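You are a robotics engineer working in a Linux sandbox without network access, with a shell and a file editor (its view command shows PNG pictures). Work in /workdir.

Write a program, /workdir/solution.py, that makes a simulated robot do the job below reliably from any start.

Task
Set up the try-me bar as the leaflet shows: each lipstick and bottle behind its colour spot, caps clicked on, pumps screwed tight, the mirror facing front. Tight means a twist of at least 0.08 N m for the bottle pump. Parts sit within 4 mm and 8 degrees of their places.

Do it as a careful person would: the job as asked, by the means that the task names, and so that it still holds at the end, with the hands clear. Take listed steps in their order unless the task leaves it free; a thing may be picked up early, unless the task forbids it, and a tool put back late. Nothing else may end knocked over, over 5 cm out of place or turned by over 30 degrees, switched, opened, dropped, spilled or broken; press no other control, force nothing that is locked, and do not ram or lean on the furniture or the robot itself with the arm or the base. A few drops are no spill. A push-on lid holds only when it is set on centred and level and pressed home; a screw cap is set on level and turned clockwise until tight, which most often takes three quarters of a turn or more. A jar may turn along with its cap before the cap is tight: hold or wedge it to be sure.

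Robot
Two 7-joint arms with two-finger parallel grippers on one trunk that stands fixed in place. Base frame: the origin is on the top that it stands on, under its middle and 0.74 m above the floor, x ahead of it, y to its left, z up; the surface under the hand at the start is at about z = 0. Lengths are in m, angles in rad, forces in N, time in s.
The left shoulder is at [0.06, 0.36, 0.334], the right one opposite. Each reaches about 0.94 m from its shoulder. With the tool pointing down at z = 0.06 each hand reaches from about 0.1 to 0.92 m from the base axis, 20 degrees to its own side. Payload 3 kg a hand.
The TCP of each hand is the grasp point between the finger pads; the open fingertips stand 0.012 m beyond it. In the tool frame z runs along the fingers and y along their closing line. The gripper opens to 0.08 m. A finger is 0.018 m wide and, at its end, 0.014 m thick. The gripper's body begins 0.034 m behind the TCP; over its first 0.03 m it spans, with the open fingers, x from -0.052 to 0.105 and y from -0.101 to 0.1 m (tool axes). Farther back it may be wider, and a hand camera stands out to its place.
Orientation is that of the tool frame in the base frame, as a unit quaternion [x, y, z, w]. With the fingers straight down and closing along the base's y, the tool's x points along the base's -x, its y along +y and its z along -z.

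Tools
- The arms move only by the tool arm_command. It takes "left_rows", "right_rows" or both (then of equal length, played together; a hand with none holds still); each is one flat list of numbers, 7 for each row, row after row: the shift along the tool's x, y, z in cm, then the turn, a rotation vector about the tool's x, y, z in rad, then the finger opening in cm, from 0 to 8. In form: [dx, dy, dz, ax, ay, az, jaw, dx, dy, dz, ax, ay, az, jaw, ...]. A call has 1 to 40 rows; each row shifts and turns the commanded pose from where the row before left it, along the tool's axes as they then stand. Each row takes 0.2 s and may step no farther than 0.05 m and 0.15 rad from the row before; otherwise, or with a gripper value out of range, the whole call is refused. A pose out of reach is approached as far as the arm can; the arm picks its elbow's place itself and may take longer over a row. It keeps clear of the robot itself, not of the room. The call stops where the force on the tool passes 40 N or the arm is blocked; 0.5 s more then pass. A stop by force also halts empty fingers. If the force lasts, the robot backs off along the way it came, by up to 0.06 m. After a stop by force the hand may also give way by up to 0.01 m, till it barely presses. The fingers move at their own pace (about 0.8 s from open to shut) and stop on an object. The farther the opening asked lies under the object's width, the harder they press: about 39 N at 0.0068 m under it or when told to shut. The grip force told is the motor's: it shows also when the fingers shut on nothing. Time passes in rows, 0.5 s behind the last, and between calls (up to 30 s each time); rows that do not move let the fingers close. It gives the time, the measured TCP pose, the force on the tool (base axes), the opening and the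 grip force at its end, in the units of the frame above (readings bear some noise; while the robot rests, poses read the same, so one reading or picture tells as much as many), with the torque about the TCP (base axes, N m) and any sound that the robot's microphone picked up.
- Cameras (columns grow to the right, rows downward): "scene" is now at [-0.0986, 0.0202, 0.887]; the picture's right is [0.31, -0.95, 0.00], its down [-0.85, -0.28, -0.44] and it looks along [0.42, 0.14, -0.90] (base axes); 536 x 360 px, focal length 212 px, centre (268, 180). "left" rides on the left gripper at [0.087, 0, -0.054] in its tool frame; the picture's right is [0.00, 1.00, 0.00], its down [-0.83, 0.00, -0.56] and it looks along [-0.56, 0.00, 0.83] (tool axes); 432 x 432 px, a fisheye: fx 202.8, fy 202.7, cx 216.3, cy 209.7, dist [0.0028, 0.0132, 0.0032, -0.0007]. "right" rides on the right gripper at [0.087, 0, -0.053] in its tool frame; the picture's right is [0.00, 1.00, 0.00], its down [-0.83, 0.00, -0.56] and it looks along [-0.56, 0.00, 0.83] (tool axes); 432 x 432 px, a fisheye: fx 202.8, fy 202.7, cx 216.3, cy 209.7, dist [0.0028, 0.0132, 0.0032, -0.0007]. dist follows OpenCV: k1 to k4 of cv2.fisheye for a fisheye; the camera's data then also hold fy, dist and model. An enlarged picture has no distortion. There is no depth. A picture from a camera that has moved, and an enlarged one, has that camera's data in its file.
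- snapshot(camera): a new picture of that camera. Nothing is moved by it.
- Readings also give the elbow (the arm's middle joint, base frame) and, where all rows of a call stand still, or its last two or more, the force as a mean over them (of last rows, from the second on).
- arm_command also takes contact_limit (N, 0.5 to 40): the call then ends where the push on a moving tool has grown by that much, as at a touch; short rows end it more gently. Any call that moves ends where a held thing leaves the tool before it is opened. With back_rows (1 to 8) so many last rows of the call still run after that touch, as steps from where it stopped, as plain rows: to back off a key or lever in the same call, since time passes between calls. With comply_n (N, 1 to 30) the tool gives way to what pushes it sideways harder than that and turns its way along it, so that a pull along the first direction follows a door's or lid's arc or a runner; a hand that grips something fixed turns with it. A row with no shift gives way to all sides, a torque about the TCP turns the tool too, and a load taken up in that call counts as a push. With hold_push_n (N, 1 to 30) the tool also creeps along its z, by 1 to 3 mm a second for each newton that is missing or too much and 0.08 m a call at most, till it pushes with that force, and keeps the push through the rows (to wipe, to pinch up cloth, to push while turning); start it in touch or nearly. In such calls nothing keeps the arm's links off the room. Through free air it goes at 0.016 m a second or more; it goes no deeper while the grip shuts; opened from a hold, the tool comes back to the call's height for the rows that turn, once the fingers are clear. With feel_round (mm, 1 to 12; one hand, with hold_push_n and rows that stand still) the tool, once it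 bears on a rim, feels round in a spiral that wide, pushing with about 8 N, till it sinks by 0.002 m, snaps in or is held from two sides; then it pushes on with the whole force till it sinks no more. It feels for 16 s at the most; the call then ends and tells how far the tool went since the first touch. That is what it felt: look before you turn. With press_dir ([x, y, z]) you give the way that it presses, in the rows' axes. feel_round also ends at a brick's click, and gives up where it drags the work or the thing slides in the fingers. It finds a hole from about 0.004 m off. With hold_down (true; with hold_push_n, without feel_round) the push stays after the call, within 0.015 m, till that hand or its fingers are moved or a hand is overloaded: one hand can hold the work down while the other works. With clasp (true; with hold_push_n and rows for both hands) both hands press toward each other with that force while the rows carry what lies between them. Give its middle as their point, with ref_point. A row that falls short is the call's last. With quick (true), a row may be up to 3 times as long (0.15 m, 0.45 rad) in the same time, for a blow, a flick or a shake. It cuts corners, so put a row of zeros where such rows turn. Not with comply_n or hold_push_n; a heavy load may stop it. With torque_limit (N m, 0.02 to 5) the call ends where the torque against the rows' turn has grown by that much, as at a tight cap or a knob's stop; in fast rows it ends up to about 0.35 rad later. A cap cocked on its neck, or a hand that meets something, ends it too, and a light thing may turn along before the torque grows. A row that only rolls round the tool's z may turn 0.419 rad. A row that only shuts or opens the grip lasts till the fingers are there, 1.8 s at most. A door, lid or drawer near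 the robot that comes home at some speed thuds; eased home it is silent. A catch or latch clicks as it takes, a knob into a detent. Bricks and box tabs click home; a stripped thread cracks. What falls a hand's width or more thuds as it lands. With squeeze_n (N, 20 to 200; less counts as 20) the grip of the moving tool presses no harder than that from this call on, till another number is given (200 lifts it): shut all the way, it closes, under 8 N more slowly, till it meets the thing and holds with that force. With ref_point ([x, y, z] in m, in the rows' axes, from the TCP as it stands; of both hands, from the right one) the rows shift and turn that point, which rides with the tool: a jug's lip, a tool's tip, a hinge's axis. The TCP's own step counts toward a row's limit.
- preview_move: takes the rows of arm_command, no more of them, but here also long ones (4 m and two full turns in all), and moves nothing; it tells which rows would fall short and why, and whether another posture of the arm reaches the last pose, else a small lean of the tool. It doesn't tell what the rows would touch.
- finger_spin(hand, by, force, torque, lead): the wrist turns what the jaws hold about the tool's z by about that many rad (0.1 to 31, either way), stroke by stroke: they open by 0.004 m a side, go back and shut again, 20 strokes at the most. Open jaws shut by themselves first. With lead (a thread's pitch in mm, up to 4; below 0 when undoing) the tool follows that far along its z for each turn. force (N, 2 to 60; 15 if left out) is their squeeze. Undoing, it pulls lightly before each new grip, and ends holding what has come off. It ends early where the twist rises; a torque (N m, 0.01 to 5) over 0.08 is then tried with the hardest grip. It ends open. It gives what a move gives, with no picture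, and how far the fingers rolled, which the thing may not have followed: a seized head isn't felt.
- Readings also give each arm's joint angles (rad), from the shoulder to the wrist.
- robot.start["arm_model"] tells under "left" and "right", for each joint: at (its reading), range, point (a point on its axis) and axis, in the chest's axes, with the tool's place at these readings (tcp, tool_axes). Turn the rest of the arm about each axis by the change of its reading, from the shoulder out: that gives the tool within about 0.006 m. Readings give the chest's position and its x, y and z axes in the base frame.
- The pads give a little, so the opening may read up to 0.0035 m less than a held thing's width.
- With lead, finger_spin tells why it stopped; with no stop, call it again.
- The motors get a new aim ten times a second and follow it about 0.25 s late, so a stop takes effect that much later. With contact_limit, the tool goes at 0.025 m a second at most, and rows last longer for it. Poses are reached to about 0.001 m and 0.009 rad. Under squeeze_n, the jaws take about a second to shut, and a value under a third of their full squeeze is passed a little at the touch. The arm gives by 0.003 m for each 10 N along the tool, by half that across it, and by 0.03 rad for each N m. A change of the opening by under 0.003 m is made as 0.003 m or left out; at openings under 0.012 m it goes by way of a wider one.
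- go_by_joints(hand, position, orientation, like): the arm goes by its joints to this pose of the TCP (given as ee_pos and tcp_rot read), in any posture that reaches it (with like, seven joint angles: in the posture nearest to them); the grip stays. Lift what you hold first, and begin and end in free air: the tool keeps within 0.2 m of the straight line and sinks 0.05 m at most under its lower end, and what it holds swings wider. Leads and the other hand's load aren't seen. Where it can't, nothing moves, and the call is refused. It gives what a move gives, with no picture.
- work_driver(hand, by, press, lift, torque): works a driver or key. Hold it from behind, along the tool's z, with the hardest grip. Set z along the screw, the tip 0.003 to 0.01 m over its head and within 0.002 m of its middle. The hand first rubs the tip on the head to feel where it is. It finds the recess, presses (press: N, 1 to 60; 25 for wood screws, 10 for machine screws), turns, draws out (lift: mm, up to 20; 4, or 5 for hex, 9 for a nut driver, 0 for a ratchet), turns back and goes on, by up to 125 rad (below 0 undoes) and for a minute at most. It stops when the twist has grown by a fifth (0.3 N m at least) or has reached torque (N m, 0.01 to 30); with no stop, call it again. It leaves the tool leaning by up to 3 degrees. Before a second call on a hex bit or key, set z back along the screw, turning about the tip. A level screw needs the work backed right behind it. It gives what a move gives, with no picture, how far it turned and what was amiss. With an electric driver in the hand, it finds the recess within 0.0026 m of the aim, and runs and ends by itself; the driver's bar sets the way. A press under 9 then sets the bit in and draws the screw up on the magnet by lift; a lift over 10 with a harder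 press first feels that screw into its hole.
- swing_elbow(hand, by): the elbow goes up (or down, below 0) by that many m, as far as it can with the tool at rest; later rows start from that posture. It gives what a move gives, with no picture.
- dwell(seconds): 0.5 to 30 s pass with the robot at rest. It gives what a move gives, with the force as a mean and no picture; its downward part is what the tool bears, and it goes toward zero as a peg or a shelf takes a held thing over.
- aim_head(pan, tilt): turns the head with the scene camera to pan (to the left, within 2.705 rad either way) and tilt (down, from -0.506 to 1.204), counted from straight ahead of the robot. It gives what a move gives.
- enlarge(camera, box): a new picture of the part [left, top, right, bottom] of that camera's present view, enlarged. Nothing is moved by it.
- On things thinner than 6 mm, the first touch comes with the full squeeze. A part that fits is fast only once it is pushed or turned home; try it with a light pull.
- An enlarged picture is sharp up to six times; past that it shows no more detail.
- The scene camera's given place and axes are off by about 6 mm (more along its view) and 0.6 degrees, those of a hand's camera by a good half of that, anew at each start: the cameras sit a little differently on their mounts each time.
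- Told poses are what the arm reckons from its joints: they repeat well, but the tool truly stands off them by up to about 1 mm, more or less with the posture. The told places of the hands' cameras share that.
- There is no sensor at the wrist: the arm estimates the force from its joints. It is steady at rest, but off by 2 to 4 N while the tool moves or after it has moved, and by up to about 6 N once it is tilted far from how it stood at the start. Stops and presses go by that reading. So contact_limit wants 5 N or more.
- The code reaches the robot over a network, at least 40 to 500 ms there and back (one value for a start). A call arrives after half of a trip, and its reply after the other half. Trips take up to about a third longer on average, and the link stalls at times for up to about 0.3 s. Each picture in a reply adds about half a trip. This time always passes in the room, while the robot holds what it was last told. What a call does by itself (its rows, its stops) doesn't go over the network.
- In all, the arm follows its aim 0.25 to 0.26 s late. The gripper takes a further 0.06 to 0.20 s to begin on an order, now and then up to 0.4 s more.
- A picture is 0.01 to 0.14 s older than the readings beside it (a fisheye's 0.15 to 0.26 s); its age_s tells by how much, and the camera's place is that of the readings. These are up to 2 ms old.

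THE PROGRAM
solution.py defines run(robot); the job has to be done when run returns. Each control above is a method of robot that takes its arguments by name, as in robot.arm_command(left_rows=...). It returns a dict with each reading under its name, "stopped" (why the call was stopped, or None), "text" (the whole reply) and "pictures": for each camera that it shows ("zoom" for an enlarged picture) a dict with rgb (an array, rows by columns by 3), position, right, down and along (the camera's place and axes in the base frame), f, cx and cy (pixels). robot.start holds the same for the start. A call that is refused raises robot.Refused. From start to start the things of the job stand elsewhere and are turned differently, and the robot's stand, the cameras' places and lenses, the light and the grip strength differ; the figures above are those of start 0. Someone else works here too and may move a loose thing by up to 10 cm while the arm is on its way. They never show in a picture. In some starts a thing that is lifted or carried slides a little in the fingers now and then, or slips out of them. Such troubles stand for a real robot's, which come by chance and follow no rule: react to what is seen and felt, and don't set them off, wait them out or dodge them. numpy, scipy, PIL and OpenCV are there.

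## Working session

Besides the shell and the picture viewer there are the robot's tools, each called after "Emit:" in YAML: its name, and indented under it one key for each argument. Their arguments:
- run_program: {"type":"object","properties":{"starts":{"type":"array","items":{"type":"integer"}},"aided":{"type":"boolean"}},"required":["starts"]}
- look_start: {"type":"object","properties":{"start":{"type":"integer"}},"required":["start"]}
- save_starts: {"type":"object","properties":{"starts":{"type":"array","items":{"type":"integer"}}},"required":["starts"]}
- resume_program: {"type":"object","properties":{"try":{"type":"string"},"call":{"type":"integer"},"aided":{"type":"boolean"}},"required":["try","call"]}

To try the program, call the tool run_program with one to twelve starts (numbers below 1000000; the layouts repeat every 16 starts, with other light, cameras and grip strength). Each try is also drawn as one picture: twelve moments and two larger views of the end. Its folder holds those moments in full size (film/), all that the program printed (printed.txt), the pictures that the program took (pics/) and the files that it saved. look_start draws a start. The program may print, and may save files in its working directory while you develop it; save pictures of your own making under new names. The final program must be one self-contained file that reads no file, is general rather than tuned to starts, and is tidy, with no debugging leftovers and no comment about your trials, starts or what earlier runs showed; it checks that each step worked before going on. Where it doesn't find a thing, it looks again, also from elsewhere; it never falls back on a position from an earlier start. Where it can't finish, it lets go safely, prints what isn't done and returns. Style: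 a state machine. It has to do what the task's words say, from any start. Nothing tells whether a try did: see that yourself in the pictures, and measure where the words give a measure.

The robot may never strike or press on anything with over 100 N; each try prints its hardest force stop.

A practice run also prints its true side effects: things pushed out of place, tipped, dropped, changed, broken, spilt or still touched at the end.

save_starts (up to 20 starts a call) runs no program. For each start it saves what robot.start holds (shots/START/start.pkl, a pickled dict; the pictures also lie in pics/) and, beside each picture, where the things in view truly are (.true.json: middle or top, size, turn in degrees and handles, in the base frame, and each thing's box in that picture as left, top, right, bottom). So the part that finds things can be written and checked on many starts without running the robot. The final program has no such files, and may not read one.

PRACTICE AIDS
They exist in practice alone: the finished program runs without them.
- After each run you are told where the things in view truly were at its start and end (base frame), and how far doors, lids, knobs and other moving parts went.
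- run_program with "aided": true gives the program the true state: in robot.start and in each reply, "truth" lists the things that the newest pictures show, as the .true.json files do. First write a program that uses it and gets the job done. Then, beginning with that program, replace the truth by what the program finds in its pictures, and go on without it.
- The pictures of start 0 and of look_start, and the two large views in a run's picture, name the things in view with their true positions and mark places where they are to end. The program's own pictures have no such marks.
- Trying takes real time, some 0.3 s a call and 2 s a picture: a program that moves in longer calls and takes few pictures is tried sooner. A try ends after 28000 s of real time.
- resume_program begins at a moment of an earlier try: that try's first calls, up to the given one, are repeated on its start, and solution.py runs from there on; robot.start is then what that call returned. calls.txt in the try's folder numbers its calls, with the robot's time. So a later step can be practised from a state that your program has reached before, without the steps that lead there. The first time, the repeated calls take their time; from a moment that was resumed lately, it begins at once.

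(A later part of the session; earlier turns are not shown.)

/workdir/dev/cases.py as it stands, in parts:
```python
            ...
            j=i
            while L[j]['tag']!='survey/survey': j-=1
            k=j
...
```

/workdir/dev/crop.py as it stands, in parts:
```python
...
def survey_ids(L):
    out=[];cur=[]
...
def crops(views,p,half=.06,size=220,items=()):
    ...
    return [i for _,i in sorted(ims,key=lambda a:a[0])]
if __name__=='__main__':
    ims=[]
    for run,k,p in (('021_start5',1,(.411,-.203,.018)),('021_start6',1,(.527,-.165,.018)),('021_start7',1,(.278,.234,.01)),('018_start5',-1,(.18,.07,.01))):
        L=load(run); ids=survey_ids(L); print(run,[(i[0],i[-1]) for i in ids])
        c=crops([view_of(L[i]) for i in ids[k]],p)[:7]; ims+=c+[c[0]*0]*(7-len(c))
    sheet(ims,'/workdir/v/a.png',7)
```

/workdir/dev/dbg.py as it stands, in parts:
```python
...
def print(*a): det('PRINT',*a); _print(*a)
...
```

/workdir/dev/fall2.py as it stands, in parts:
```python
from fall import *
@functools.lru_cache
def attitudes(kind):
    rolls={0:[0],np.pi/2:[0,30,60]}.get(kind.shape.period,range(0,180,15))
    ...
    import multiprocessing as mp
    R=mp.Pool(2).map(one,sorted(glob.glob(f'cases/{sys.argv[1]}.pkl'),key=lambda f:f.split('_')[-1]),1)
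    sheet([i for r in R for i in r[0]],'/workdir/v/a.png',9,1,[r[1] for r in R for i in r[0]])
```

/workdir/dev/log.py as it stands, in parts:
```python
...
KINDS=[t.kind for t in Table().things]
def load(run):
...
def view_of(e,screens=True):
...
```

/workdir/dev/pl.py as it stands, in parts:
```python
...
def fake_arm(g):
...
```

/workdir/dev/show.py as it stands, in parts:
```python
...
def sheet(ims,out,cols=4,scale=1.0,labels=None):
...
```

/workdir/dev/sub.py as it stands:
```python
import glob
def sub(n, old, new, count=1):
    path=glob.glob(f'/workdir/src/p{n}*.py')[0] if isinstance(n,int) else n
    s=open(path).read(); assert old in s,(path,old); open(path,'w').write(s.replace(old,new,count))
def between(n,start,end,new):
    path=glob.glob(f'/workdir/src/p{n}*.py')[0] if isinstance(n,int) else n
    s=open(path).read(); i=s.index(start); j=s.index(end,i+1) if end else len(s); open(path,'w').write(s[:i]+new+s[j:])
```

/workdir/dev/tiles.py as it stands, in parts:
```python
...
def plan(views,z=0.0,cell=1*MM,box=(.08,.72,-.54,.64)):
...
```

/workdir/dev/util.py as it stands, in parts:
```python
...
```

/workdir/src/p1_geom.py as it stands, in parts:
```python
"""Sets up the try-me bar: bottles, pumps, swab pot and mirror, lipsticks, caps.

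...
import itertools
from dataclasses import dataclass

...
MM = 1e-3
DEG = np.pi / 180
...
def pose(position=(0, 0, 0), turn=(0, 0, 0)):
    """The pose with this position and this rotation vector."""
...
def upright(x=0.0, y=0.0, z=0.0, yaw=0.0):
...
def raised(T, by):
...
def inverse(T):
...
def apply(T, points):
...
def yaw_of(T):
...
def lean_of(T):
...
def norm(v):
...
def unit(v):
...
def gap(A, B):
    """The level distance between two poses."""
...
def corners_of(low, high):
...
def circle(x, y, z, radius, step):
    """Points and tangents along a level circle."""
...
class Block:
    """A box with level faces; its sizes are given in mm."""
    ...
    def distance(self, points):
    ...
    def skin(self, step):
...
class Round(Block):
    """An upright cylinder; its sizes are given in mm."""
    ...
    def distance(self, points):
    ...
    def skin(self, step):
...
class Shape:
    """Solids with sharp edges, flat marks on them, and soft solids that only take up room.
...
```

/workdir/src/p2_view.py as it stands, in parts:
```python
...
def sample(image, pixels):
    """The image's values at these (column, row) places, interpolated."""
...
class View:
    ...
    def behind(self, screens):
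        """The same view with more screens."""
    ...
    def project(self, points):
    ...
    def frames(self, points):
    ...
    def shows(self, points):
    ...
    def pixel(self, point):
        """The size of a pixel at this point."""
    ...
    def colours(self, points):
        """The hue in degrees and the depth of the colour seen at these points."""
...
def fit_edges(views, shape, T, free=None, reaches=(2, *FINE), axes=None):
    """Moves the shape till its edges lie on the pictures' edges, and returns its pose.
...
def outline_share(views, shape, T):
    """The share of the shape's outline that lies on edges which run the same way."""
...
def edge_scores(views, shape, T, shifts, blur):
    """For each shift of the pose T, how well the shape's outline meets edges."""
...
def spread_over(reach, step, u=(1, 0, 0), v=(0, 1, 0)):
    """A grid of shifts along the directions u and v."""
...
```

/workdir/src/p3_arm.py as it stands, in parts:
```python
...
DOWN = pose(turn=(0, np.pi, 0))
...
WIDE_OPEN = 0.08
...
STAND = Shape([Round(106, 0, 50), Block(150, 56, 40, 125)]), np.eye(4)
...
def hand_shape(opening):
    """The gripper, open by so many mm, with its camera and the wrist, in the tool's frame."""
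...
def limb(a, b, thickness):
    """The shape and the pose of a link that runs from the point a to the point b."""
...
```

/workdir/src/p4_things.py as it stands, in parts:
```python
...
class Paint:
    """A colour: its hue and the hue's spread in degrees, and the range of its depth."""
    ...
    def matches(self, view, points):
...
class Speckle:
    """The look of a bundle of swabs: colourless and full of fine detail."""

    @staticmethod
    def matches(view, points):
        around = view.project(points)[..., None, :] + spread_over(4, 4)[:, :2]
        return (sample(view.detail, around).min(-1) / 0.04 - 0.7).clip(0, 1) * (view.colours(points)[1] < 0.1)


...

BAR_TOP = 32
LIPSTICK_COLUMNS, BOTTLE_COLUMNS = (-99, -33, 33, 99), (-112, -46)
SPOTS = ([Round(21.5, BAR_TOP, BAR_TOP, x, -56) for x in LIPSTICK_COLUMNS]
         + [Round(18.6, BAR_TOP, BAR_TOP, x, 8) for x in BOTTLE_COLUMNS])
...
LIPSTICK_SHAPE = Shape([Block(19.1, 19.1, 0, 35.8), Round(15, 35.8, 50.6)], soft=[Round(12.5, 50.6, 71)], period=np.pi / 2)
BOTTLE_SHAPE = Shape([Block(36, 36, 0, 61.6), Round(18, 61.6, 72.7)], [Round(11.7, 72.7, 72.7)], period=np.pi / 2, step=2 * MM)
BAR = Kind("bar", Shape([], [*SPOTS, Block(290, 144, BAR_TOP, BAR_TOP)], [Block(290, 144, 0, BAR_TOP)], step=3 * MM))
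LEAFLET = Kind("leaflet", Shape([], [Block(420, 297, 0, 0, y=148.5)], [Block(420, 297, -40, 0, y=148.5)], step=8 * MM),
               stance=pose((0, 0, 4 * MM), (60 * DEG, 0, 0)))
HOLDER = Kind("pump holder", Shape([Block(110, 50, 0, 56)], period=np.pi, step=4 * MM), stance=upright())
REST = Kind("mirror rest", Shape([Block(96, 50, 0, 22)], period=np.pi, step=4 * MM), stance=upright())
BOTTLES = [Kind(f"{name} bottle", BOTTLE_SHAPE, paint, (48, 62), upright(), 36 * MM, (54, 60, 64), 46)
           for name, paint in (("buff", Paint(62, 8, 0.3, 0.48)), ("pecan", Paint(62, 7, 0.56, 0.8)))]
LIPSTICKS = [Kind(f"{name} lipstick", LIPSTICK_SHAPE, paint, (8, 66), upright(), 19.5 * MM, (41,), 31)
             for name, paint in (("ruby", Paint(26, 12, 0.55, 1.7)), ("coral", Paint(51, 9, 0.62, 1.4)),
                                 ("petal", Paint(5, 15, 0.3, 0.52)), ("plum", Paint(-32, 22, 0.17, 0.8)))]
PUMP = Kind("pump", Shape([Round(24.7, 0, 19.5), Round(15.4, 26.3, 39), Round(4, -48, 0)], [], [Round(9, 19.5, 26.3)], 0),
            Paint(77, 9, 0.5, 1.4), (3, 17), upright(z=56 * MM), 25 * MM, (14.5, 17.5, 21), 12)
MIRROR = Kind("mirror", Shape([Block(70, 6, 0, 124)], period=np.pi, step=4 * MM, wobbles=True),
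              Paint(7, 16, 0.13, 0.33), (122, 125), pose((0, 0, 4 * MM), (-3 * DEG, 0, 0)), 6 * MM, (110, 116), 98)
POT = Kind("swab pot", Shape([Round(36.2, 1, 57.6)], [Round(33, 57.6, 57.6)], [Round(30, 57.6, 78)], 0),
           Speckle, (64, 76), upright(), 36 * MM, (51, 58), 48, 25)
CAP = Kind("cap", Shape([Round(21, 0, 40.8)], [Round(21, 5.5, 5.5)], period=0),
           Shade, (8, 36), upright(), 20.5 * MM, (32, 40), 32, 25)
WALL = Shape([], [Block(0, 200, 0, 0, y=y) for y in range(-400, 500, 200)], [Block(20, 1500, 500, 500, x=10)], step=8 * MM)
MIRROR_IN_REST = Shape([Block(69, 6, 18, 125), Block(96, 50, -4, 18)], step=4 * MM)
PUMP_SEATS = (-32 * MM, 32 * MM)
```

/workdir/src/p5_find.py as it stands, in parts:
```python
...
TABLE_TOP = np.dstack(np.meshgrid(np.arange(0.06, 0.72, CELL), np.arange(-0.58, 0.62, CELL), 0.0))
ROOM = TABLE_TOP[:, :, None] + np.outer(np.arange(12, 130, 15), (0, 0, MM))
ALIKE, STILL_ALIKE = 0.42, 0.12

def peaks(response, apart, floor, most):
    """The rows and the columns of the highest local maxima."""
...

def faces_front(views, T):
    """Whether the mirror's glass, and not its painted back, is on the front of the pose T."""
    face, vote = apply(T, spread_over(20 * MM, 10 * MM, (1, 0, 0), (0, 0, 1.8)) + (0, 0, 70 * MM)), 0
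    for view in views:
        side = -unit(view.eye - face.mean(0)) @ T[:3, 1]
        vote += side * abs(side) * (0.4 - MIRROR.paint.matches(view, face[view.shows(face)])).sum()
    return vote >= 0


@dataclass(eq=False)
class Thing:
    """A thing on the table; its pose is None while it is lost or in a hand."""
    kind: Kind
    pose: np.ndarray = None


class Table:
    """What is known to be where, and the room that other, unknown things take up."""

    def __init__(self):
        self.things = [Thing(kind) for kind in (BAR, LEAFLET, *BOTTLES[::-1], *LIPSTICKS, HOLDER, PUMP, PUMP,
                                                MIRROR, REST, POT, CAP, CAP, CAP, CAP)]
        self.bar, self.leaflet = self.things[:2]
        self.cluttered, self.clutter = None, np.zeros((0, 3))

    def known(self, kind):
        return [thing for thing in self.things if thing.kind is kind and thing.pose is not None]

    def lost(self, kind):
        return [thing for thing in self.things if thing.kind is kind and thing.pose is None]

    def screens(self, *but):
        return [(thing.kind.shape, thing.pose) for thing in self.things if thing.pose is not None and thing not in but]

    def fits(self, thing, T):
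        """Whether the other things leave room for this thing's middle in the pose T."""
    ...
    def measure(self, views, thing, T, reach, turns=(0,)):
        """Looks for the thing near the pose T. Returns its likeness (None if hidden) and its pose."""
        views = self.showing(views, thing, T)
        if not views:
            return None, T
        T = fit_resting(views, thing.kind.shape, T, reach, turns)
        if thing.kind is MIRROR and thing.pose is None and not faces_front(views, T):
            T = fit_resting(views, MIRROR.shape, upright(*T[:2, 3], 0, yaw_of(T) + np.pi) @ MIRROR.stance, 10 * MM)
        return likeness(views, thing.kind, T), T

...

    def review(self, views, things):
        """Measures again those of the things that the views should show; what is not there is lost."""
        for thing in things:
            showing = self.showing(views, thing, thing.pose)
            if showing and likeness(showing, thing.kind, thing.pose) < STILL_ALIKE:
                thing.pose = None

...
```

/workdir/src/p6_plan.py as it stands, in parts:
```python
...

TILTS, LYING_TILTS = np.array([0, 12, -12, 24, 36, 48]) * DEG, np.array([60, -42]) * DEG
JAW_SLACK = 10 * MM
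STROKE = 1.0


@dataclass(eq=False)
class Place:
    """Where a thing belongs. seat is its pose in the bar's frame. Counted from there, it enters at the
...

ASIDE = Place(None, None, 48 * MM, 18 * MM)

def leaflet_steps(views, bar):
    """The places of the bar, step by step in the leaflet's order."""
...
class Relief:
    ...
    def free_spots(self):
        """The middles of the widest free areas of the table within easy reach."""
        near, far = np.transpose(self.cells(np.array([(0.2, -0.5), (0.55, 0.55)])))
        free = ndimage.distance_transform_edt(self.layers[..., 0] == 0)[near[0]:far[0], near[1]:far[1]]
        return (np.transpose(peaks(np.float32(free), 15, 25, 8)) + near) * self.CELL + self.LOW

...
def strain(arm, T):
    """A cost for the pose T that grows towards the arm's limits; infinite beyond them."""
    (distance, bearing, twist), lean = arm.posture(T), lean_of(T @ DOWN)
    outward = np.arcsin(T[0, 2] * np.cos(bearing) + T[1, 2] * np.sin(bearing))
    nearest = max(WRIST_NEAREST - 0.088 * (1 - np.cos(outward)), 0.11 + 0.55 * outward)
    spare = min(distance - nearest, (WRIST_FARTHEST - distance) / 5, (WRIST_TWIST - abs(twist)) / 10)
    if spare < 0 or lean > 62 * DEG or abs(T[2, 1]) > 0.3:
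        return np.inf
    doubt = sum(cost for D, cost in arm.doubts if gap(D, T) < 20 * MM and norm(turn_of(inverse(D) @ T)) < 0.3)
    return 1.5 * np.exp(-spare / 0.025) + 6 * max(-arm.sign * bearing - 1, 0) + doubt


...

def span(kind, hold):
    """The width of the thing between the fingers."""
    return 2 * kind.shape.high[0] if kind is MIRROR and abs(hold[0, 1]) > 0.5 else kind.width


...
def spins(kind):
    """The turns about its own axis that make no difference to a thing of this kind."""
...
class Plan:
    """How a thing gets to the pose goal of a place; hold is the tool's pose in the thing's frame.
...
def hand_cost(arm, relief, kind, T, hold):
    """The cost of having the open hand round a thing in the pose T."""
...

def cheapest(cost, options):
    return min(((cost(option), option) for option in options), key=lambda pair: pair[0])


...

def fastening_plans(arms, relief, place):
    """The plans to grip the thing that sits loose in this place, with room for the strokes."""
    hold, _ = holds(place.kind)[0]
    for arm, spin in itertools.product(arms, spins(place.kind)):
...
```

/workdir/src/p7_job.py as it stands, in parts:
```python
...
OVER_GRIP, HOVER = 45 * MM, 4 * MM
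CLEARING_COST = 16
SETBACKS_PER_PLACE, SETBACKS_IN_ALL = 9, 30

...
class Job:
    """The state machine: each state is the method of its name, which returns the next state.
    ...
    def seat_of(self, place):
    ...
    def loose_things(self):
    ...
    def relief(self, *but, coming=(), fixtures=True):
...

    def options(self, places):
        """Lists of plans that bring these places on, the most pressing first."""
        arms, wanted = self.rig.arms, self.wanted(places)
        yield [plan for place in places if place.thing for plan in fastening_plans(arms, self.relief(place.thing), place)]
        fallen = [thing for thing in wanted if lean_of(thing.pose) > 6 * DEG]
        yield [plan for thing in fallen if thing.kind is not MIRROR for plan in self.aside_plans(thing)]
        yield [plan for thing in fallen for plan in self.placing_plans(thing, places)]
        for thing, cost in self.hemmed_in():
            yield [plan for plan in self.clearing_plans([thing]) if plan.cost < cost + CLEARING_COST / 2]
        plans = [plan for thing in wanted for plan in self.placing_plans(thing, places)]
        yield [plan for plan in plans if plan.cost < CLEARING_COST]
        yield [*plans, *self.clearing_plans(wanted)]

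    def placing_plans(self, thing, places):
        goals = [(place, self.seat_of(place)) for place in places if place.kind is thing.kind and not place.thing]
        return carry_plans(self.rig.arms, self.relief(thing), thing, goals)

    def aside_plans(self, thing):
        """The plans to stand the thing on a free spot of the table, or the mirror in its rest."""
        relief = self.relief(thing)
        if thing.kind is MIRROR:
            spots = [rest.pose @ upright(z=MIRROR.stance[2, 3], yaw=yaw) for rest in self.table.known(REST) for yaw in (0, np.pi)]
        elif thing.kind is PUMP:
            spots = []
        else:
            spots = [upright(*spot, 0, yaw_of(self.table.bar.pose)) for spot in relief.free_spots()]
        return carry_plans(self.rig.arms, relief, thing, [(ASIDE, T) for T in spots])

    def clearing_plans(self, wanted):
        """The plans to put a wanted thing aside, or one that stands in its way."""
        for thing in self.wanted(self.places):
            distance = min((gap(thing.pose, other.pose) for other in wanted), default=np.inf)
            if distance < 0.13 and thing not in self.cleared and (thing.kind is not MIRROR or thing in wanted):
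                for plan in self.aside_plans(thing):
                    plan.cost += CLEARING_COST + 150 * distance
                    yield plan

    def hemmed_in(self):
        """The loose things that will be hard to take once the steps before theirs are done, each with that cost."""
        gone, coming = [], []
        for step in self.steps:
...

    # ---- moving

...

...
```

```bash
cd /workdir/dev; cat > ed.py <<'E'
from sub import *
# ---- things
between(4,'@dataclass(eq=False)\nclass Kind','BAR_TOP =','''@dataclass(eq=False)
class Kind:
    """A sort of thing. stance is its pose over its place on the table; standing so, it shows its paint between
    the heights painted (mm). However it lies, it shows the paint badge at the points badged.

    The fingers hold it by its width, with squeeze (N) at most: from above at one of the heights grips (mm),
    from the side at one of the heights waists.
    """
    name: str
    shape: Shape
    stance: np.ndarray = None
    paint: Paint = None
    painted: tuple = ()
    badge: Paint = None
    badged: np.ndarray = None
    width: float = 0.0
    grips: tuple = ()
    waists: tuple = ()
    squeeze: float = 200


def on_axis(*heights):
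    return np.outer(heights, (0, 0, MM))


''')
between(4,'LEAFLET = Kind','WALL =','''LEAFLET = Kind("leaflet", Shape([], [Block(420, 297, 0, 0, y=148.5)], [Block(420, 297, -40, 0, y=148.5)], step=8 * MM),
               pose((0, 0, 4 * MM), (60 * DEG, 0, 0)))
HOLDER = Kind("pump holder", Shape([Block(110, 50, 0, 56)], period=np.pi, step=4 * MM), upright())
REST = Kind("mirror rest", Shape([Block(96, 50, 0, 22)], period=np.pi, step=4 * MM), upright())
BOTTLES = [Kind(f"{name} bottle", BOTTLE_SHAPE, upright(), paint, (48, 62), paint, on_axis(18, 6, 66, 70),
                width=36 * MM, grips=(54, 60, 64), waists=(46, 28))
           for name, paint in (("buff", Paint(62, 8, 0.3, 0.48)), ("pecan", Paint(62, 7, 0.56, 0.8)))]
LIPSTICKS = [Kind(f"{name} lipstick", LIPSTICK_SHAPE, upright(), paint, (8, 66), paint, on_axis(18, 5, 31, 55, 64),
                  width=19.5 * MM, grips=(41,), waists=(31, 14))
             for name, paint in (("ruby", Paint(26, 12, 0.55, 1.7)), ("coral", Paint(51, 9, 0.62, 1.4)),
                                 ("petal", Paint(5, 15, 0.3, 0.52)), ("plum", Paint(-32, 22, 0.17, 0.8)))]
PUMP = Kind("pump", Shape([Round(24.7, 0, 19.5), Round(15.4, 26.3, 39), Round(4, -48, 0)], [], [Round(9, 19.5, 26.3)], 0),
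            upright(z=56 * MM), GOLD, (3, 17), GOLD, on_axis(10, 4, 16),
            width=25 * MM, grips=(14.5, 17.5, 21), waists=(12,))
MIRROR = Kind("mirror", Shape([Block(70, 6, 0, 124)], period=np.pi, step=4 * MM, wobbles=True),
              pose((0, 0, 4 * MM), (-3 * DEG, 0, 0)), Paint(7, 16, 0.13, 0.33), (122, 125), Paint(5, 22, 0.11, 0.42),
              np.concatenate([on_axis(12, 122.5), *(on_axis(2, 42, 82, 122.5) + (x * MM, 0, 0) for x in (-33.5, 33.5))]),
              width=6 * MM, grips=(110, 116), waists=(98, 66, 34))
POT = Kind("swab pot", Shape([Round(36.2, 1, 57.6)], [Round(33, 57.6, 57.6)], [Round(30, 57.6, 78)], 0),
           upright(), Speckle, (64, 76), Speckle, on_axis(69),
           width=36 * MM, grips=(51, 58), waists=(48, 28), squeeze=25)
CAP = Kind("cap", Shape([Round(21, 0, 40.8)], [Round(21, 5.5, 5.5)], period=0),
           upright(), Shade, (8, 36), Paint(75, 9, 0.3, 1.4),
           np.concatenate([on_axis(3), circle(0, 0, 3 * MM, 9.5 * MM, 10 * MM)[0]]),
           width=20.5 * MM, grips=(32, 40), waists=(32, 16), squeeze=25)
''')
sub(4,'BAR_TOP = 32\n','BAR_TOP = 32\nGOLD = Paint(77, 9, 0.5, 1.4)\n')
sub(4,'''    """The look of a bundle of swabs: colourless and full of fine detail."""''','''    """The look of a bundle of swabs: light, colourless and full of fine detail."""''')
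sub(4,'''        return (sample(view.detail, around).min(-1) / 0.04 - 0.7).clip(0, 1) * (view.colours(points)[1] < 0.1)''',
'''        light = (sample(view.rgb, around) / view.white).mean((-2, -1)) > 0.35
        return (sample(view.detail, around).min(-1) / 0.04 - 0.7).clip(0, 1) * light * (view.colours(points)[1] < 0.1)''')
# ---- planning
between(6,'@functools.lru_cache\ndef holds','def span','''def side_holds(kind):
    """The ways to hold a thing from the side: the tool's point and tilt, and a cost. The fingertips reach
    well past its axis, or only so far that they stay clear of what it lies on."""
    for (rank, height), tilt in itertools.product(enumerate(kind.waists), SIDE_TILTS):
        tips = 12 * MM * abs(np.sin(tilt)) + 9 * MM * abs(np.cos(tilt))
        for past in {min(kind.width / 2 - 1.5 * MM, tips), 8 * MM if kind is MIRROR else min(kind.width / 2 - 3 * MM, tips)}:
            yield ACROSS @ upright(np.sign(tilt) * (tips - past), z=height * MM), tilt, 16 + 2 * rank + 0.5 * abs(past / MM - 8)
        if kind is MIRROR:
            yield upright(np.sign(tilt) * 22 * MM, z=height * MM), tilt, 14 + 2 * rank


@functools.lru_cache
def holds(kind):
    """The ways to hold a thing of this kind: the tool's pose in the thing's frame, each with a cost."""
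    ways = [(upright(z=height * MM), tilt, 2.5 * rank + 8 * abs(tilt))
            for rank, height in enumerate(kind.grips) for tilt in TILTS]
    ways += [(ACROSS @ point, tilt, cost + 8) for point, tilt, cost in ways if kind is MIRROR]
    hand, found = hand_shape(round(WIDE_OPEN / MM)), []
    for (point, tilt, cost), side in itertools.product([*ways, *side_holds(kind)], (0, np.pi) if kind is MIRROR else (0,)):
        hold = upright(yaw=side) @ point @ DOWN @ pose(turn=(0, tilt, 0))
        if hand.distance(apply(inverse(hold), kind.shape.skin(2 * MM))).min() > 1.5 * MM:
            found.append((hold, cost + (tilt < 0)))
    return found


''')
sub(6,'''TILTS, LYING_TILTS = np.array([0, 12, -12, 24, 36, 48]) * DEG, np.array([60, -42]) * DEG
''','''TILTS = np.array([0, 12, -12, 24, 36, 48]) * DEG
SIDE_TILTS = np.outer((1, -1), (34, 42, 50, 58, 74, 90, 106, 122, 138)).ravel() * DEG
ACROSS = upright(yaw=np.pi / 2)
''')
sub(6,'''    return 1.5 * np.exp(-spare / 0.025) + 6 * max(-arm.sign * bearing - 1, 0) + doubt''',
'''    return 1.5 * np.exp(-spare / 0.025) + 6 * max(-arm.sign * bearing - 1, 0) + 10 * max(lean - 0.85, abs(T[2, 1])) + doubt''')
sub(6,'abs(T[2, 1]) > 0.3','abs(T[2, 1]) > 0.45')
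between(6,'def cheapest','def fastening_plans','''def grasp_costs(arms, relief, kind, T):
    """The cost of having the hand round a thing in the pose T, for each arm, hold and spin."""
    return np.array([[[awkward / 2 + hand_cost(arm, relief, kind, T, spin @ hold) for spin in spins(kind)]
                      for hold, awkward in holds(kind)] for arm in arms])


def carry_plans(arms, relief, thing, *stages):
    """The plans to bring the thing on by way of one stop, a place and a pose, of each stage. Each plan is for
    the first move and bears the cost of all. At the last stop the camera is best kept in front."""
    kind, onward = thing.kind, None
    taking = grasp_costs(arms, relief, kind, thing.pose)
    if taking.min() == np.inf or not all(stages):
        return []
    for stage in stages[::-1]:
        giving = np.array([grasp_costs(arms, relief, kind, T) for _, T in stage])
        if onward is None:
            giving += [[2 * (1 + (spin @ hold)[1, 0]) for spin in spins(kind)] for hold, _ in holds(kind)]
        else:
            giving += STOP_COST + (giving + onward).min((1, 2, 3), keepdims=True)
        onward = giving.min((0, 3), keepdims=True)
    costs, plans = taking.min(-1) + giving.min(-1), []
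    for stop, arm, way in np.argwhere(costs < np.inf):
        (place, goal), hold = stages[0][stop], holds(kind)[way][0]
        taken, given = spins(kind)[taking[arm, way].argmin()], spins(kind)[giving[stop, arm, way].argmin()]
        plans.append(Plan(costs[stop, arm, way], arms[arm], thing, taken @ hold, place, goal @ given @ inverse(taken)))
    return plans


def lying_poses(kind, spot):
    """The poses in which a thing may be laid down on this spot."""
    for yaw, side in itertools.product(np.arange(0, 360, 30) * DEG, (1, -1) if kind is MIRROR else (1,)):
        T = upright(*spot, yaw) @ pose(turn=(side * np.pi / 2, 0, 0)) @ pose(-kind.shape.middle)
        yield raised(T, kind.width / 2)


''')
sub(6,'STROKE = 1.0\n','STROKE = 1.0\nSTOP_COST = 6\n')
E
python3 ed.py
cat > ed.py <<'E'
from sub import *
between(5,'def faces_front','@dataclass(eq=False)\nclass Thing','''def right_way_round(views, T, flips=("turned", "upended")):
    """The mirror's pose T, turned or upended if the views show its glass elsewhere than this pose puts it."""
    def pinkness(T, low, high):
        face = apply(T, np.concatenate([on_axis(*np.linspace(low, high, 4)) + (x * MM, 0, 0) for x in range(-20, 21, 10)]))
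        sides = [-unit(view.eye - face.mean(0)) @ T[:3, 1] for view in views]
        return np.array([(side, (MIRROR.badge.matches(view, face[view.shows(face)]) - 0.5).sum())
                         for side, view in zip(sides, views)]).T

    middle = pose(MIRROR.shape.middle)
    side, pink = pinkness(T, 34, 90)
    if (side * np.abs(side)) @ pink > 0:
        T = T @ upright(yaw=np.pi)
    (side, top), (_, foot) = pinkness(T, 104, 118), pinkness(T, 6, 20)
    if side.clip(0) ** 2 @ (top - foot) > 1:
        T = T @ middle @ DOWN @ inverse(middle)
    return T


@functools.lru_cache
def attitudes(kind):
    """The ways in which a fallen thing may be turned, as poses that put its first badged point at the origin."""
    rolls = np.arange(0, max(kind.shape.period - DEG, DEG), (15 if kind is MIRROR else 30) * DEG)
    leans = np.arange(0, 136 if kind in BOTTLES else 181, 15) * DEG
    return [upright(yaw=yaw) @ pose(turn=(lean, 0, 0)) @ upright(yaw=roll) @ pose(-kind.badged[0])
            for lean, roll in itertools.product(leans, rolls)
            for yaw in np.linspace(0, 2 * np.pi, max(round(28 * np.sin(lean)), 1), endpoint=False)]


def fallen_guesses(views, kind, room, votes, lead):
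    """The likeliest poses of a thing whose badge shows near the lead, going by the votes over the room."""
    shape, cell = kind.shape, room[1, 0, 0, 0] - room[0, 0, 0, 0]
    stride = round(norm(shape.high - shape.low) / (25 * cell))
    votes = ndimage.maximum_filter(votes, 3 if stride > 1 else 1)
    near = norm(room - lead) < max(np.ptp(kind.badged, axis=0)) + 25 * MM
    near &= ndimage.maximum_filter(votes, 11 if kind is CAP else 1) > 0.5 * votes[near].max()
    anchors = room[::stride, ::stride, ::stride][near[::stride, ::stride, ::stride]]
    shares, guesses = [], []
    for T in attitudes(kind):
        cells = np.int32((apply(T, kind.badged) + anchors[:, None] - room[0, 0, 0]) / cell + 0.5)
        foot = anchors[:, 2] + apply(T, shape.skin(6 * MM))[:, 2].min()
        share = votes[tuple(cells.clip(0, np.array(votes.shape) - 1).T)].mean(0)
        shares.append(share * (foot > -stride * cell) * (foot < 62 * MM))
    least = 0.7 * np.max(shares, initial=0)
    for T, share in zip(attitudes(kind), shares):
        best = [k for k in np.argsort(-share)[:400] if share[k] > least]
        if best:
            scores = edge_scores(views, shape, pose(anchors[best[0]]) @ T, anchors[best] - anchors[best[0]],
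                                 max(stride * cell / 2, 1.2 * MM)) * np.sqrt(share[best])
            guesses.append((scores.max(), pose(anchors[best][scores.argmax()]) @ T))
    return [T for _, T in sorted(guesses, key=lambda guess: -guess[0])[:16]]


def fit_fallen(views, kind, T):
    """Fits a thing that may lie any way to the views. Returns its likeness and its pose."""
    shape = kind.shape
    for reach in np.geomspace(norm(shape.high - shape.low) / (16 * MM), 0.6, 8):
        T = fit_edges(views, shape, T, (1, 1, 1, 1, 1, shape.period > 0), [reach], T @ pose(shape.middle))
    foot = apply(T, shape.skin(2 * MM))[:, 2].min()
    badge = np.mean([kind.badge.matches(view, apply(T, kind.badged)) for view in views])
    alike = np.mean([outline_share([view], shape, T) for view in views]) * np.sqrt(min(1.5 * badge, 1)) * (foot > -4 * MM)
    if shape.period == 0:
        T = T @ upright(yaw=np.arctan2(T[2, 1], T[2, 0]))
    for level in (0, BAR_TOP * MM):
        if abs(foot - level) < 2.5 * MM:
            T = raised(T, level - foot)
    return alike, right_way_round(views, T) if kind is MIRROR else T


''')
sub(5,'(views, T, flips=("turned", "upended"))','(views, T)')
sub(5,'''    """A thing on the table; its pose is None while it is lost or in a hand."""
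    kind: Kind
    pose: np.ndarray = None
''','''    """A thing on the table; its pose is None while it is lost or in a hand. moves counts its moves aside."""
    kind: Kind
    pose: np.ndarray = None
    moves: int = 0

    @property
    def fallen(self):
        return lean_of(self.pose) > 7 * DEG or abs(self.pose[2, 3] - self.kind.stance[2, 3]) > 5 * MM
''')
sub(5,'''        if thing.kind is MIRROR and thing.pose is None and not faces_front(views, T):''','''        if thing.kind is MIRROR and right_way_round(views, T)[:3, 1] @ T[:3, 1] < 0:''')
sub(5,'''    def review(self, views''','''    def badge_votes(self, views, kind, points):
        """For each point, how well the views agree that this kind's badge shows there, on no known thing."""
        coloured = [*self.screens(self.bar, *self.known(REST), *self.known(HOLDER)), (Shape(SPOTS), self.bar.pose)]
        found, count = np.zeros((2, *points.shape[:-1]), np.float32)
        for view in views:
            framed = view.frames(points)
            unexplained = sample(view.behind(coloured).unexplained(), view.project(points[framed]))
            found[framed] += unexplained * kind.badge.matches(view, points[framed])
            count[framed] += unexplained
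        return (found - 0.5).clip(0) / (count + 0.5)

    def leads(self, views, kind, last_seen):
        """The few points where a lost thing of this kind is likeliest to lie."""
        room = TABLE_TOP[:, :, None] + on_axis(*range(4, 85, 6))
        votes = ndimage.gaussian_filter(self.badge_votes(views, kind, room), 0.7)
        votes /= 1 + (norm((room - last_seen[:3, 3])[..., :2]) / 0.3) ** 2
        rows, columns = peaks(votes.max(-1), 10, 0.02, 3)
        return room[rows, columns, votes[rows, columns].argmax(-1)]

    def identify(self, views, thing, lead):
        """Takes the pose of a lost thing from close views of the lead, if they show it there."""
        kind, half = thing.kind, norm(thing.kind.shape.high - thing.kind.shape.low)
        ticks = [np.arange(low, high, 2 * MM) for low, high in zip((*lead[:2] - half, 0), (*lead[:2] + half, 0.14))]
        room = np.stack(np.meshgrid(*ticks, indexing="ij"), -1)
        votes, views = self.badge_votes(views, kind, room), [view.behind(self.screens()) for view in views]
        finds = [fit_fallen(views, kind, T) for T in fallen_guesses(views, kind, room, votes, lead)]
        alike, T = max(finds, key=lambda find: find[0], default=(0, None))
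        self.last = alike, T
        if alike > FALLEN_ALIKE:
            thing.pose = T

    def review(self, views''')
sub(5,'ALIKE, STILL_ALIKE = 0.42, 0.12','ALIKE, FALLEN_ALIKE, STILL_ALIKE = 0.42, 0.36, 0.12')
E
python3 ed.py
cat > fall.py <<'E'
from pl import *
from crop import crops
def case(f):
    c=pickle.load(open(f,'rb')); t=c['truth']; table=Table()
    for th,T in zip(table.things,c['close'][0]['things']): th.pose=T
    kind=next(K for K in KINDS if K.name.split()[-1]==t['name'].split()[-1] and K.name.split()[0] in t['name'])
    if not table.lost(kind) or t['tilt']<8: min(table.known(kind),key=lambda th:gap(th.pose,pose(t['centre']))).pose=None
    return c,t,table,kind
def full_view(e):
    v=view_of(e); v.screens+=[STAND]+[limb(np.array([.06,.36*g,0]),np.array([.06,.36*g,.334]),190) for g in (1,-1)]; return v
def one(f):
    c,t,table,kind=case(f); t0=time.time(); views=[full_view(e) for e in c['close']]
    P=table.leads([full_view(e) for e in c['survey']],kind,pose(np.array(t['centre'])+(.06,.04,0))); d=norm(P-t['centre']); k=int(np.argmax(d<.06))
    th=table.lost(kind)[0]; table.identify(views,th,P[k] if d[k]<.06 else np.array(t['centre'])); a,T=table.last
    if T is None: print(f,'none'); return [],''
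    pickle.dump([x.pose for x in table.things]+[table.things.index(th)],open(f.replace('.pkl','.res'),'wb'))
    print(f[10:-4],f"lead {k}:{d[k]/MM:.0f} like {a:.2f} err {np.round((apply(T,kind.shape.middle)-t['centre'])/MM,1)} tilt {lean_of(T)/DEG:.1f}/{t['tilt']} {time.time()-t0:.0f}s",flush=True)
    return crops(views,t['centre'],.08 if kind is MIRROR else .05,200,[(kind.shape,T)])[:1],f[10:-4]
if __name__=='__main__':
    import multiprocessing as mp
    cv2.setNumThreads(1)
    R=mp.Pool(2).map(one,sorted(glob.glob(f'cases/{sys.argv[1]}.pkl'),key=lambda f:f.split('_')[-1]),1)
    sheet([i for r in R for i in r[0]],'/workdir/v/a.png',9,1,[r[1] for r in R for i in r[0]])
E
cat > f5.py <<'E'
from crop import *
for run,ks,t in (('021_start5',(1,2),dict(name='swab pot',centre=[.411,-.203,.018],tilt=90)),('021_start6',(2,3,4),dict(name='buff tester bottle',centre=[.527,-.165,.018],tilt=90)),('022_start18',(1,2),dict(name='pecan tester bottle',centre=[.381,-.135,.038],tilt=50))):
    L=load(run)
    for e in L: e['tag']=e['tag'].replace('survey/survey','survey')
    for k in ks:
        sv=[L[i] for i in survey_ids(L)[k]]; p=np.array(t['centre'])
        cl=[e for e in sv if view_of(e).frames(p+spread_over(.02,.02)).all() and view_of(e).pixel(p)<.0015]
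        pickle.dump(dict(truth=t,survey=sv,close=cl),open(f"cases/{run[:3]}_{int(run[9:]):02d}_s0{k}_{t['name'].split()[-1]}.pkl",'wb'))
E
python3 f5.py; rm cases/*24_230* cases/*20_248*; timeout 570 python3 fall.py "*"
```

```text
06_s03_bottle lead 0:7 like 0.71 err [ 0.6 -0.5  0.8] tilt 88.8/90 13s
06_s02_bottle lead 0:11 like 0.69 err [ 0.6 -0.4  1.1] tilt 88.4/90 13s
18_s02_bottle lead 0:22 like 0.22 err [ 2.9  1.1 -0.9] tilt 14.2/50 5s
30_046_bottle lead 0:22 like 0.38 err [ 0.4  0.6 -0.5] tilt 0.4/0 7s
06_s04_bottle lead 0:13 like 0.69 err [ 0.7 -0.4  0.9] tilt 88.5/90 6s
25_045_bottle lead 0:18 like 0.31 err [-3.6  3.4 -0.8] tilt 9.9/0 7s
18_243_cap lead 0:129 like 0.50 err [ 1.6  0.3 -0.4] tilt 90.4/90 3s
18_s01_bottle lead 0:28 like 0.37 err [ 1.5 -7.2 -8. ] tilt 137.5/50 6s
18_223_cap lead 1:18 like 0.49 err [1.5 0.3 0.3] tilt 92.3/90 3s
17_206_cap lead 0:133 like 0.51 err [ 0.5 -0.6 -0.2] tilt 90.9/90 3s
25_303_cap lead 1:16 like 0.53 err [ 0.7 -0.1 -0.1] tilt 91.4/90 3s
25_283_cap lead 2:20 like 0.31 err [ 0.3  0.2 -0.5] tilt 0.6/0 3s
16_111_cap lead 2:15 like 0.47 err [0.3 0.  0. ] tilt 91.7/90 3s
20_214_cap lead 2:17 like 0.63 err [0.1 1.  0.2] tilt 92.1/90 3s
17_226_cap lead 0:135 like 0.40 err [34.2  3.   0. ] tilt 91.6/90 4s
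20_184_lipstick lead 0:23 like 0.65 err [ 0.1 -0.2  0.6] tilt 0.4/0 5s
25_252_lipstick lead 0:19 like 0.62 err [-0.3 -0.3  0.5] tilt 0.2/0 4s
24_116_lipstick lead 0:21 like 0.70 err [ 0.8 -1.  -0.4] tilt 90.2/90 6s
24_161_lipstick lead 0:23 like 0.67 err [ 0.6 -0.1  0.6] tilt 0.3/0 4s
30_174_lipstick lead 0:25 like 0.58 err [0.5 0.6 0.5] tilt 0.1/0 3s
30_170_lipstick lead 0:19 like 0.60 err [ 0.1  0.3 -0. ] tilt 90.3/90 5s
24_072_lipstick lead 0:20 like 0.72 err [ 1.2 -0.3  0.6] tilt 0.4/0 4s
18_140_lipstick lead 0:30 like 0.19 err [27.7 20.2 24.7] tilt 16.1/91 7s
17_137_lipstick lead 0:27 like 0.66 err [-0.5 -0.6 -0.4] tilt 90.4/90 5s
19_111_mirror lead 0:48 like 0.66 err [-0.2 -1.2  0.3] tilt 90.2/90 5s
20_143_mirror lead 0:51 like 0.62 err [-0.2  0.3 -0.4] tilt 95.0/95 8s
17_113_mirror lead 0:24 like 0.75 err [ 0.3 -1.  -0.1] tilt 78.4/102 9s
25_149_mirror lead 0:32 like 0.52 err [ 0.3 -0.1 -1.1] tilt 179.1/0 6s
30_151_mirror lead 0:47 like 0.71 err [ 0.5  0.5 -0.4] tilt 101.4/101 4s
24_141_mirror lead 0:52 like 0.81 err [0.7 0.5 0.6] tilt 80.1/80 5s
18_144_mirror lead 0:53 like 0.75 err [1.2 0.3 0.2] tilt 100.6/101 5s
16_046_pot lead 0:21 like 0.73 err [-0.8 -0.7  0.3] tilt 90.6/90 6s
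05_s02_pot lead 0:29 like 0.64 err [-0.4  0.1  0.2] tilt 89.9/90 9s
20_123_pot lead 0:33 like 0.71 err [-0.8  1.2  0.1] tilt 89.9/90 7s
18_120_pot lead 0:30 like 0.75 err [ 0.2 -1.5  0.1] tilt 89.9/90 7s
17_091_pot lead 0:19 like 0.86 err [-0.3  0.3  0.9] tilt 0.5/0 10s
05_s01_pot lead 0:28 like 0.67 err [-0.6  0.1  0.9] tilt 92.8/90 9s
30_131_pot lead 0:35 like 0.64 err [ 0.3 -0.2  0.5] tilt 91.4/90 8s
19_091_pot lead 0:34 like 0.69 err [-0.8 -1.   0.1] tilt 90.0/90 8s
24_120_pot lead 0:30 like 0.66 err [-0.2  0.3  0.2] tilt 90.5/90 9s
25_129_pot lead 0:26 like 0.69 err [-0.8 -0.2  0.1] tilt 89.9/90 8s
18_100_pump lead 0:12 like 0.52 err [ 1.9 -0.2 -0.5] tilt 92.8/93 11s
24_052_pump lead 0:14 like 0.60 err [ 0.4 -0.2 -0.3] tilt 93.2/93 10s
17_072_pump lead 0:18 like 0.49 err [-0.4 -0.1 -0.9] tilt 96.7/96 10s
20_087_pump lead 0:13 like 0.60 err [ 0.1 -0.4  0.3] tilt 94.8/94 10s
24_096_pump lead 0:11 like 0.60 err [ 1.2  0.5 -0.8] tilt 92.2/93 8s
30_072_pump lead 0:17 like 0.60 err [ 0.8  0.2 -0.4] tilt 118.6/119 11s
17_052_pump lead 0:22 like 0.46 err [ 0.2 -0.4 -0.5] tilt 179.8/180 11s
16_091_pump lead 0:10 like 0.59 err [-0.9  0.2 -0.6] tilt 92.6/93 9s
16_072_pump lead 0:13 like 0.67 err [-0.7  0.4 -0.5] tilt 93.0/93 9s
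20_068_pump lead 0:20 like 0.54 err [ 0.6 -0.3  0.3] tilt 85.6/85 10s
25_071_pump lead 0:14 like 0.40 err [-0.1 -0.4 -0.4] tilt 179.5/180 11s
19_052_pump lead 0:17 like 0.61 err [-0.1 -1.5 -0.5] tilt 90.5/91 10s
19_072_pump lead 0:17 like 0.69 err [-0.  -0.2 -0.5] tilt 92.8/93 8s
```

```bash
cd /workdir/dev; cat > ed.py <<'E'
from sub import *
sub(4,'paint, on_axis(18, 6, 66, 70),','paint,\n                np.concatenate([on_axis(64, 70), corners_of((-16, -16, 2), (16, 16, 60)) * MM]),')
sub(5,'11 if kind is CAP else 1','9')
between(6,'def lying_poses','def fastening_plans','''def lying_poses(kind, spot):
    """The poses in which a thing may be laid down on this spot, front up."""
    lying = pose((0, 0, kind.width / 2), (-np.pi / 2, 0, 0)) @ pose(-kind.shape.middle)
    return [upright(*spot, yaw * DEG) @ lying for yaw in range(0, 360, 30)]


''')
sub(6,'''        return (np.transpose(peaks(np.float32(free), 15, 25, 8)) + near) * self.CELL + self.LOW''',
'''        return [(*(cell + near) * self.CELL + self.LOW, 0) for cell in np.transpose(peaks(np.float32(free), 15, 20, 8))]''')
between(7,'    def options','    # ---- moving','''    def options(self, places):
        """Lists of plans that bring these places on, the most pressing first."""
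        arms, wanted = self.rig.arms, self.wanted(places)
        for thing in self.wanted(self.places):
            if thing.fallen:
                yield from self.righting_plans(thing, places)
                yield self.clearing_plans(thing)
        yield [plan for place in places if place.thing for plan in fastening_plans(arms, self.relief(place.thing), place)]
        for thing, cost in self.hemmed_in():
            yield [plan for plan in self.aside_plans(thing) + self.clearing_plans(thing) if plan.cost < cost]
        plans = [plan for thing in wanted for plan in self.plans(thing, self.seats(thing, places))]
        yield [plan for plan in plans if plan.cost < EASY]
        yield plans + [plan for thing in wanted for plan in self.aside_plans(thing) + self.clearing_plans(thing)]

    def plans(self, thing, *stages, gone=(), coming=()):
        return carry_plans(self.rig.arms, self.relief(thing, *gone, coming=coming), thing, *stages)

    def placing_cost(self, thing, **changes):
        return min((plan.cost for plan in self.plans(thing, self.seats(thing, self.places), **changes)), default=np.inf)

    def seats(self, thing, places):
        return [(place, self.seat_of(place)) for place in places if place.kind is thing.kind and not place.thing]

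    def stands(self, thing):
        """Where the thing can be stood for a while: on a free spot of the table, or the mirror in its rest."""
        if thing.kind is PUMP or thing.moves >= MOVES_PER_THING:
            return []
        if thing.kind is MIRROR:
            return [(IN_REST, rest.pose @ upright(z=MIRROR.stance[2, 3], yaw=yaw))
                    for rest in self.table.known(REST) for yaw in (0, np.pi)]
        return [(ASIDE, upright(*spot, yaw_of(self.table.bar.pose) + yaw))
                for spot in self.relief(thing).free_spots() for yaw in {0, thing.kind.shape.period / 2}]

    def beds(self, thing):
        """Where the thing can be laid down for a new grip: on a free spot of the table, or the mirror on its rest."""
        spots = self.relief(thing).free_spots()[:4]
        spots += [(*rest.pose[:2, 3], REST.shape.high[2]) for rest in self.table.known(REST) if thing.kind is MIRROR]
        return [(ASIDE, T) for spot in spots for T in lying_poses(thing.kind, spot) if thing.moves < MOVES_PER_THING]

    def aside_plans(self, thing):
        return self.plans(thing, self.stands(thing), self.seats(thing, self.places))

    def righting_plans(self, thing, places):
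        """Lists of plans for a fallen thing: stood up for a new grip, put straight in place, or laid down first."""
        stands, seats = self.stands(thing), self.seats(thing, self.places)
        yield self.plans(thing, stands, seats)
        yield self.plans(thing, self.seats(thing, places))
        yield self.plans(thing, self.beds(thing), *filter(None, [stands]), seats)

    def clearing_plans(self, thing):
        """The plans to put aside what stands in the way of this thing."""
        near = [other for other in self.wanted(self.places) if other is not thing and gap(other.pose, thing.pose) < 0.14]
        least, plans = self.placing_cost(thing, gone=near), []
        for other in near if least < np.inf or thing.fallen else ():
            then = min(self.placing_cost(thing, gone=[other]), 50 + 300 * gap(other.pose, thing.pose))
            plans += [replace(plan, cost=plan.cost + then - EASY / 2) for plan in self.aside_plans(other)
                      if gap(plan.goal, thing.pose) > 0.14]
        return plans

    def hemmed_in(self):
        """The loose things that will be hard to place once the steps before theirs are done, each with that cost."""
        gone, coming = [], []
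        for step in self.steps:
            gone += self.wanted(step)
            for thing in self.wanted(step):
                if any(gap(T, thing.pose) < 0.13 for _, T in coming):
                    cost = self.placing_cost(thing, gone=gone, coming=coming)
                    if cost > 2 * EASY:
                        yield thing, cost
            coming += [(place.kind.shape, self.seat_of(place)) for place in step if not place.thing]

''')
sub(1,'import dataclass','import dataclass, replace')
sub(7,'CLEARING_COST = 16\nSETBACKS_PER_PLACE, SETBACKS_IN_ALL = 9, 30','EASY = 16\nMOVES_PER_THING, SETBACKS_PER_PLACE, SETBACKS_IN_ALL = 6, 9, 30')
sub(6,'ASIDE = Place(None, None, 48 * MM, 18 * MM)','ASIDE, IN_REST = Place(None, None, 20 * MM, 12 * MM), Place(None, None, 18 * MM, 18 * MM)')
E
python3 ed.py
cat > fplan.py <<'E'
from fall import *
import util
def job_of(f):
    r=pickle.load(open(f,'rb')); n=f.split('/')[-1].split('_'); run=f'{n[0]}_start{int(n[1])}'
    j=Job.__new__(Job); j.table=Table()
    for t,T in zip(j.table.things,r): t.pose=T
    j.table.clutter=np.load(f'/workdir/runs/{run}/clutter.npy'); c=j.table.clutter; j.table.clutter=c[(c[:,1]<-.3)&(np.abs((c[:,2]/MM-27+.01)%15)<.02)]
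    j.wall=upright(float(open(f'/workdir/runs/{run}/detail.txt').read().split(' wall ')[1][:5])); j.rig=types.SimpleNamespace(arms=[fake_arm(1),fake_arm(-1)])
    util.spot_order=lambda v,b,k,s:k; j.steps=leaflet_steps(None,j.table.bar.pose)
    for p in j.places:
        for t in j.table.known(p.kind):
            if norm((t.pose-j.seat_of(p))[:3,3])<.008: p.thing=t; p.done=True
    return j,j.table.things[r[-1]]
def say(p):
    k=p.thing.kind; return f"{k.name[:3]}{'' if p.place.kind else '_' if lean_of(p.goal)>1 else '*'}{p.arm.side[0].upper()}{p.cost:.0f} lean{lean_of(p.thing.pose@p.hold@DOWN)/DEG:.0f}/{lean_of(p.goal@p.hold@DOWN)/DEG:.0f} h{p.hold[2,3]/MM:.0f} w{p.width/MM:.0f}"
def one(f):
    j,th=job_of(f); t0=time.time()
    if th.pose is None or not th.fallen or th not in j.loose_things(): return
    places=[p for p in j.places if p.kind is th.kind and not p.thing]
    plans=next(filter(None,itertools.chain(j.righting_plans(th,places),(j.clearing_plans(th) for _ in [0]))),None)
    print(f[10:-4],round(lean_of(th.pose)/DEG),say(min(plans,key=lambda p:p.cost)) if plans else 'NONE',f'{time.time()-t0:.0f}s',flush=True)
if __name__=='__main__':
    import multiprocessing as mp
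    cv2.setNumThreads(1); print({k.name:len(holds(k)) for k in KINDS if k.grips})
    mp.Pool(2).map(one,sorted(glob.glob(f'cases/{sys.argv[1]}.res'),key=lambda f:f.split('_')[-1]),1)
E
timeout 200 python3 fall.py "*bottle"; timeout 370 python3 fplan.py "*"
```

```text
06_s02_bottle lead 0:11 like 0.55 err [ 0.6 -0.4  1.1] tilt 88.4/90 14s
06_s03_bottle lead 0:7 like 0.59 err [ 0.5 -0.5  1. ] tilt 88.4/90 15s
30_046_bottle lead 0:22 like 0.81 err [ 0.6  0.3 -0.6] tilt 0.1/0 11s
18_s02_bottle lead 0:22 like 0.24 err [ 0.9 -0.1  1.1] tilt 42.1/50 16s
06_s04_bottle lead 0:13 like 0.59 err [ 0.7 -0.4  0.9] tilt 88.6/90 9s
25_045_bottle lead 0:18 like 0.51 err [ 0.1 -0.6 -1.1] tilt 0.6/0 13s
18_s01_bottle lead 0:28 like 0.32 err [0.9 0.1 1.1] tilt 41.9/50 15s
{'pecan bottle': 40, 'buff bottle': 40, 'ruby lipstick': 72, 'coral lipstick': 72, 'petal lipstick': 72, 'plum lipstick': 72, 'pump': 54, 'mirror': 314, 'swab pot': 36, 'cap': 84}
06_s03_bottle 88 buf_L63 lean18/16 h28 w36 3s
06_s04_bottle 89 buf_L63 lean17/16 h28 w36 4s
06_s02_bottle 88 buf_L65 lean18/16 h28 w36 3s
17_226_cap 92 cap*L74 lean0/0 h32 w20 12s
20_214_cap 92 cap_L68 lean14/16 h16 w20 33s
25_303_cap 91 cap_L66 lean1/0 h16 w20 33s
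17_206_cap 91 cap*L61 lean0/0 h32 w20 43s
18_223_cap 92 cap*L65 lean0/0 h32 w20 34s
18_243_cap 90 cap*L63 lean0/0 h32 w20 14s
17_137_lipstick 90 rub*L76 lean0/0 h41 w20 3s
24_116_lipstick 90 NONE 1s
30_170_lipstick 90 pet*R73 lean0/0 h41 w20 4s
24_141_mirror 80 mir*L70 lean25/58 h98 w70 0s
17_113_mirror 78 NONE 5s
30_151_mirror 101 mir*L24 lean43/58 h98 w6 0s
25_149_mirror 179 NONE 5s
18_144_mirror 101 mir_L67 lean11/0 h66 w70 5s
16_111_cap 92 cap_R58 lean2/0 h32 w20 32s
20_143_mirror 95 mir*L43 lean55/42 h66 w70 1s
30_131_pot 91 swa*R45 lean33/58 h28 w36 3s
19_111_mirror 90 pet*R96 lean0/0 h41 w20 8s
19_091_pot 90 swa_R95 lean48/48 h28 w36 10s
25_129_pot 90 swa_R71 lean16/16 h28 w36 10s
05_s02_pot 90 swa_L59 lean0/0 h48 w36 11s
16_046_pot 91 buf*R35 lean12/12 h54 w36 3s
05_s01_pot 93 swa_L59 lean3/0 h48 w36 10s
20_123_pot 90 NONE 1s
24_120_pot 90 NONE 1s
24_052_pump 93 cor*L77 lean0/0 h41 w20 4s
18_100_pump 93 pumL24 lean51/42 h12 w25 2s
18_120_pot 90 swa_L60 lean0/0 h48 w36 10s
17_072_pump 97 pum_L101 lean9/16 h12 w25 10s
16_091_pump 93 cap*R61 lean0/0 h40 w20 35s
20_087_pump 95 NONE 11s
16_072_pump 93 NONE 1s
17_052_pump 180 cap*L74 lean0/0 h32 w20 35s
24_096_pump 92 swa*L63 lean0/0 h51 w36 11s
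19_072_pump 93 NONE 12s
20_068_pump 86 cap*L91 lean0/0 h32 w20 11s
30_072_pump 119 NONE 11s
25_071_pump 179 NONE 10s
19_052_pump 90 cap*R80 lean0/0 h32 w20 47s
```

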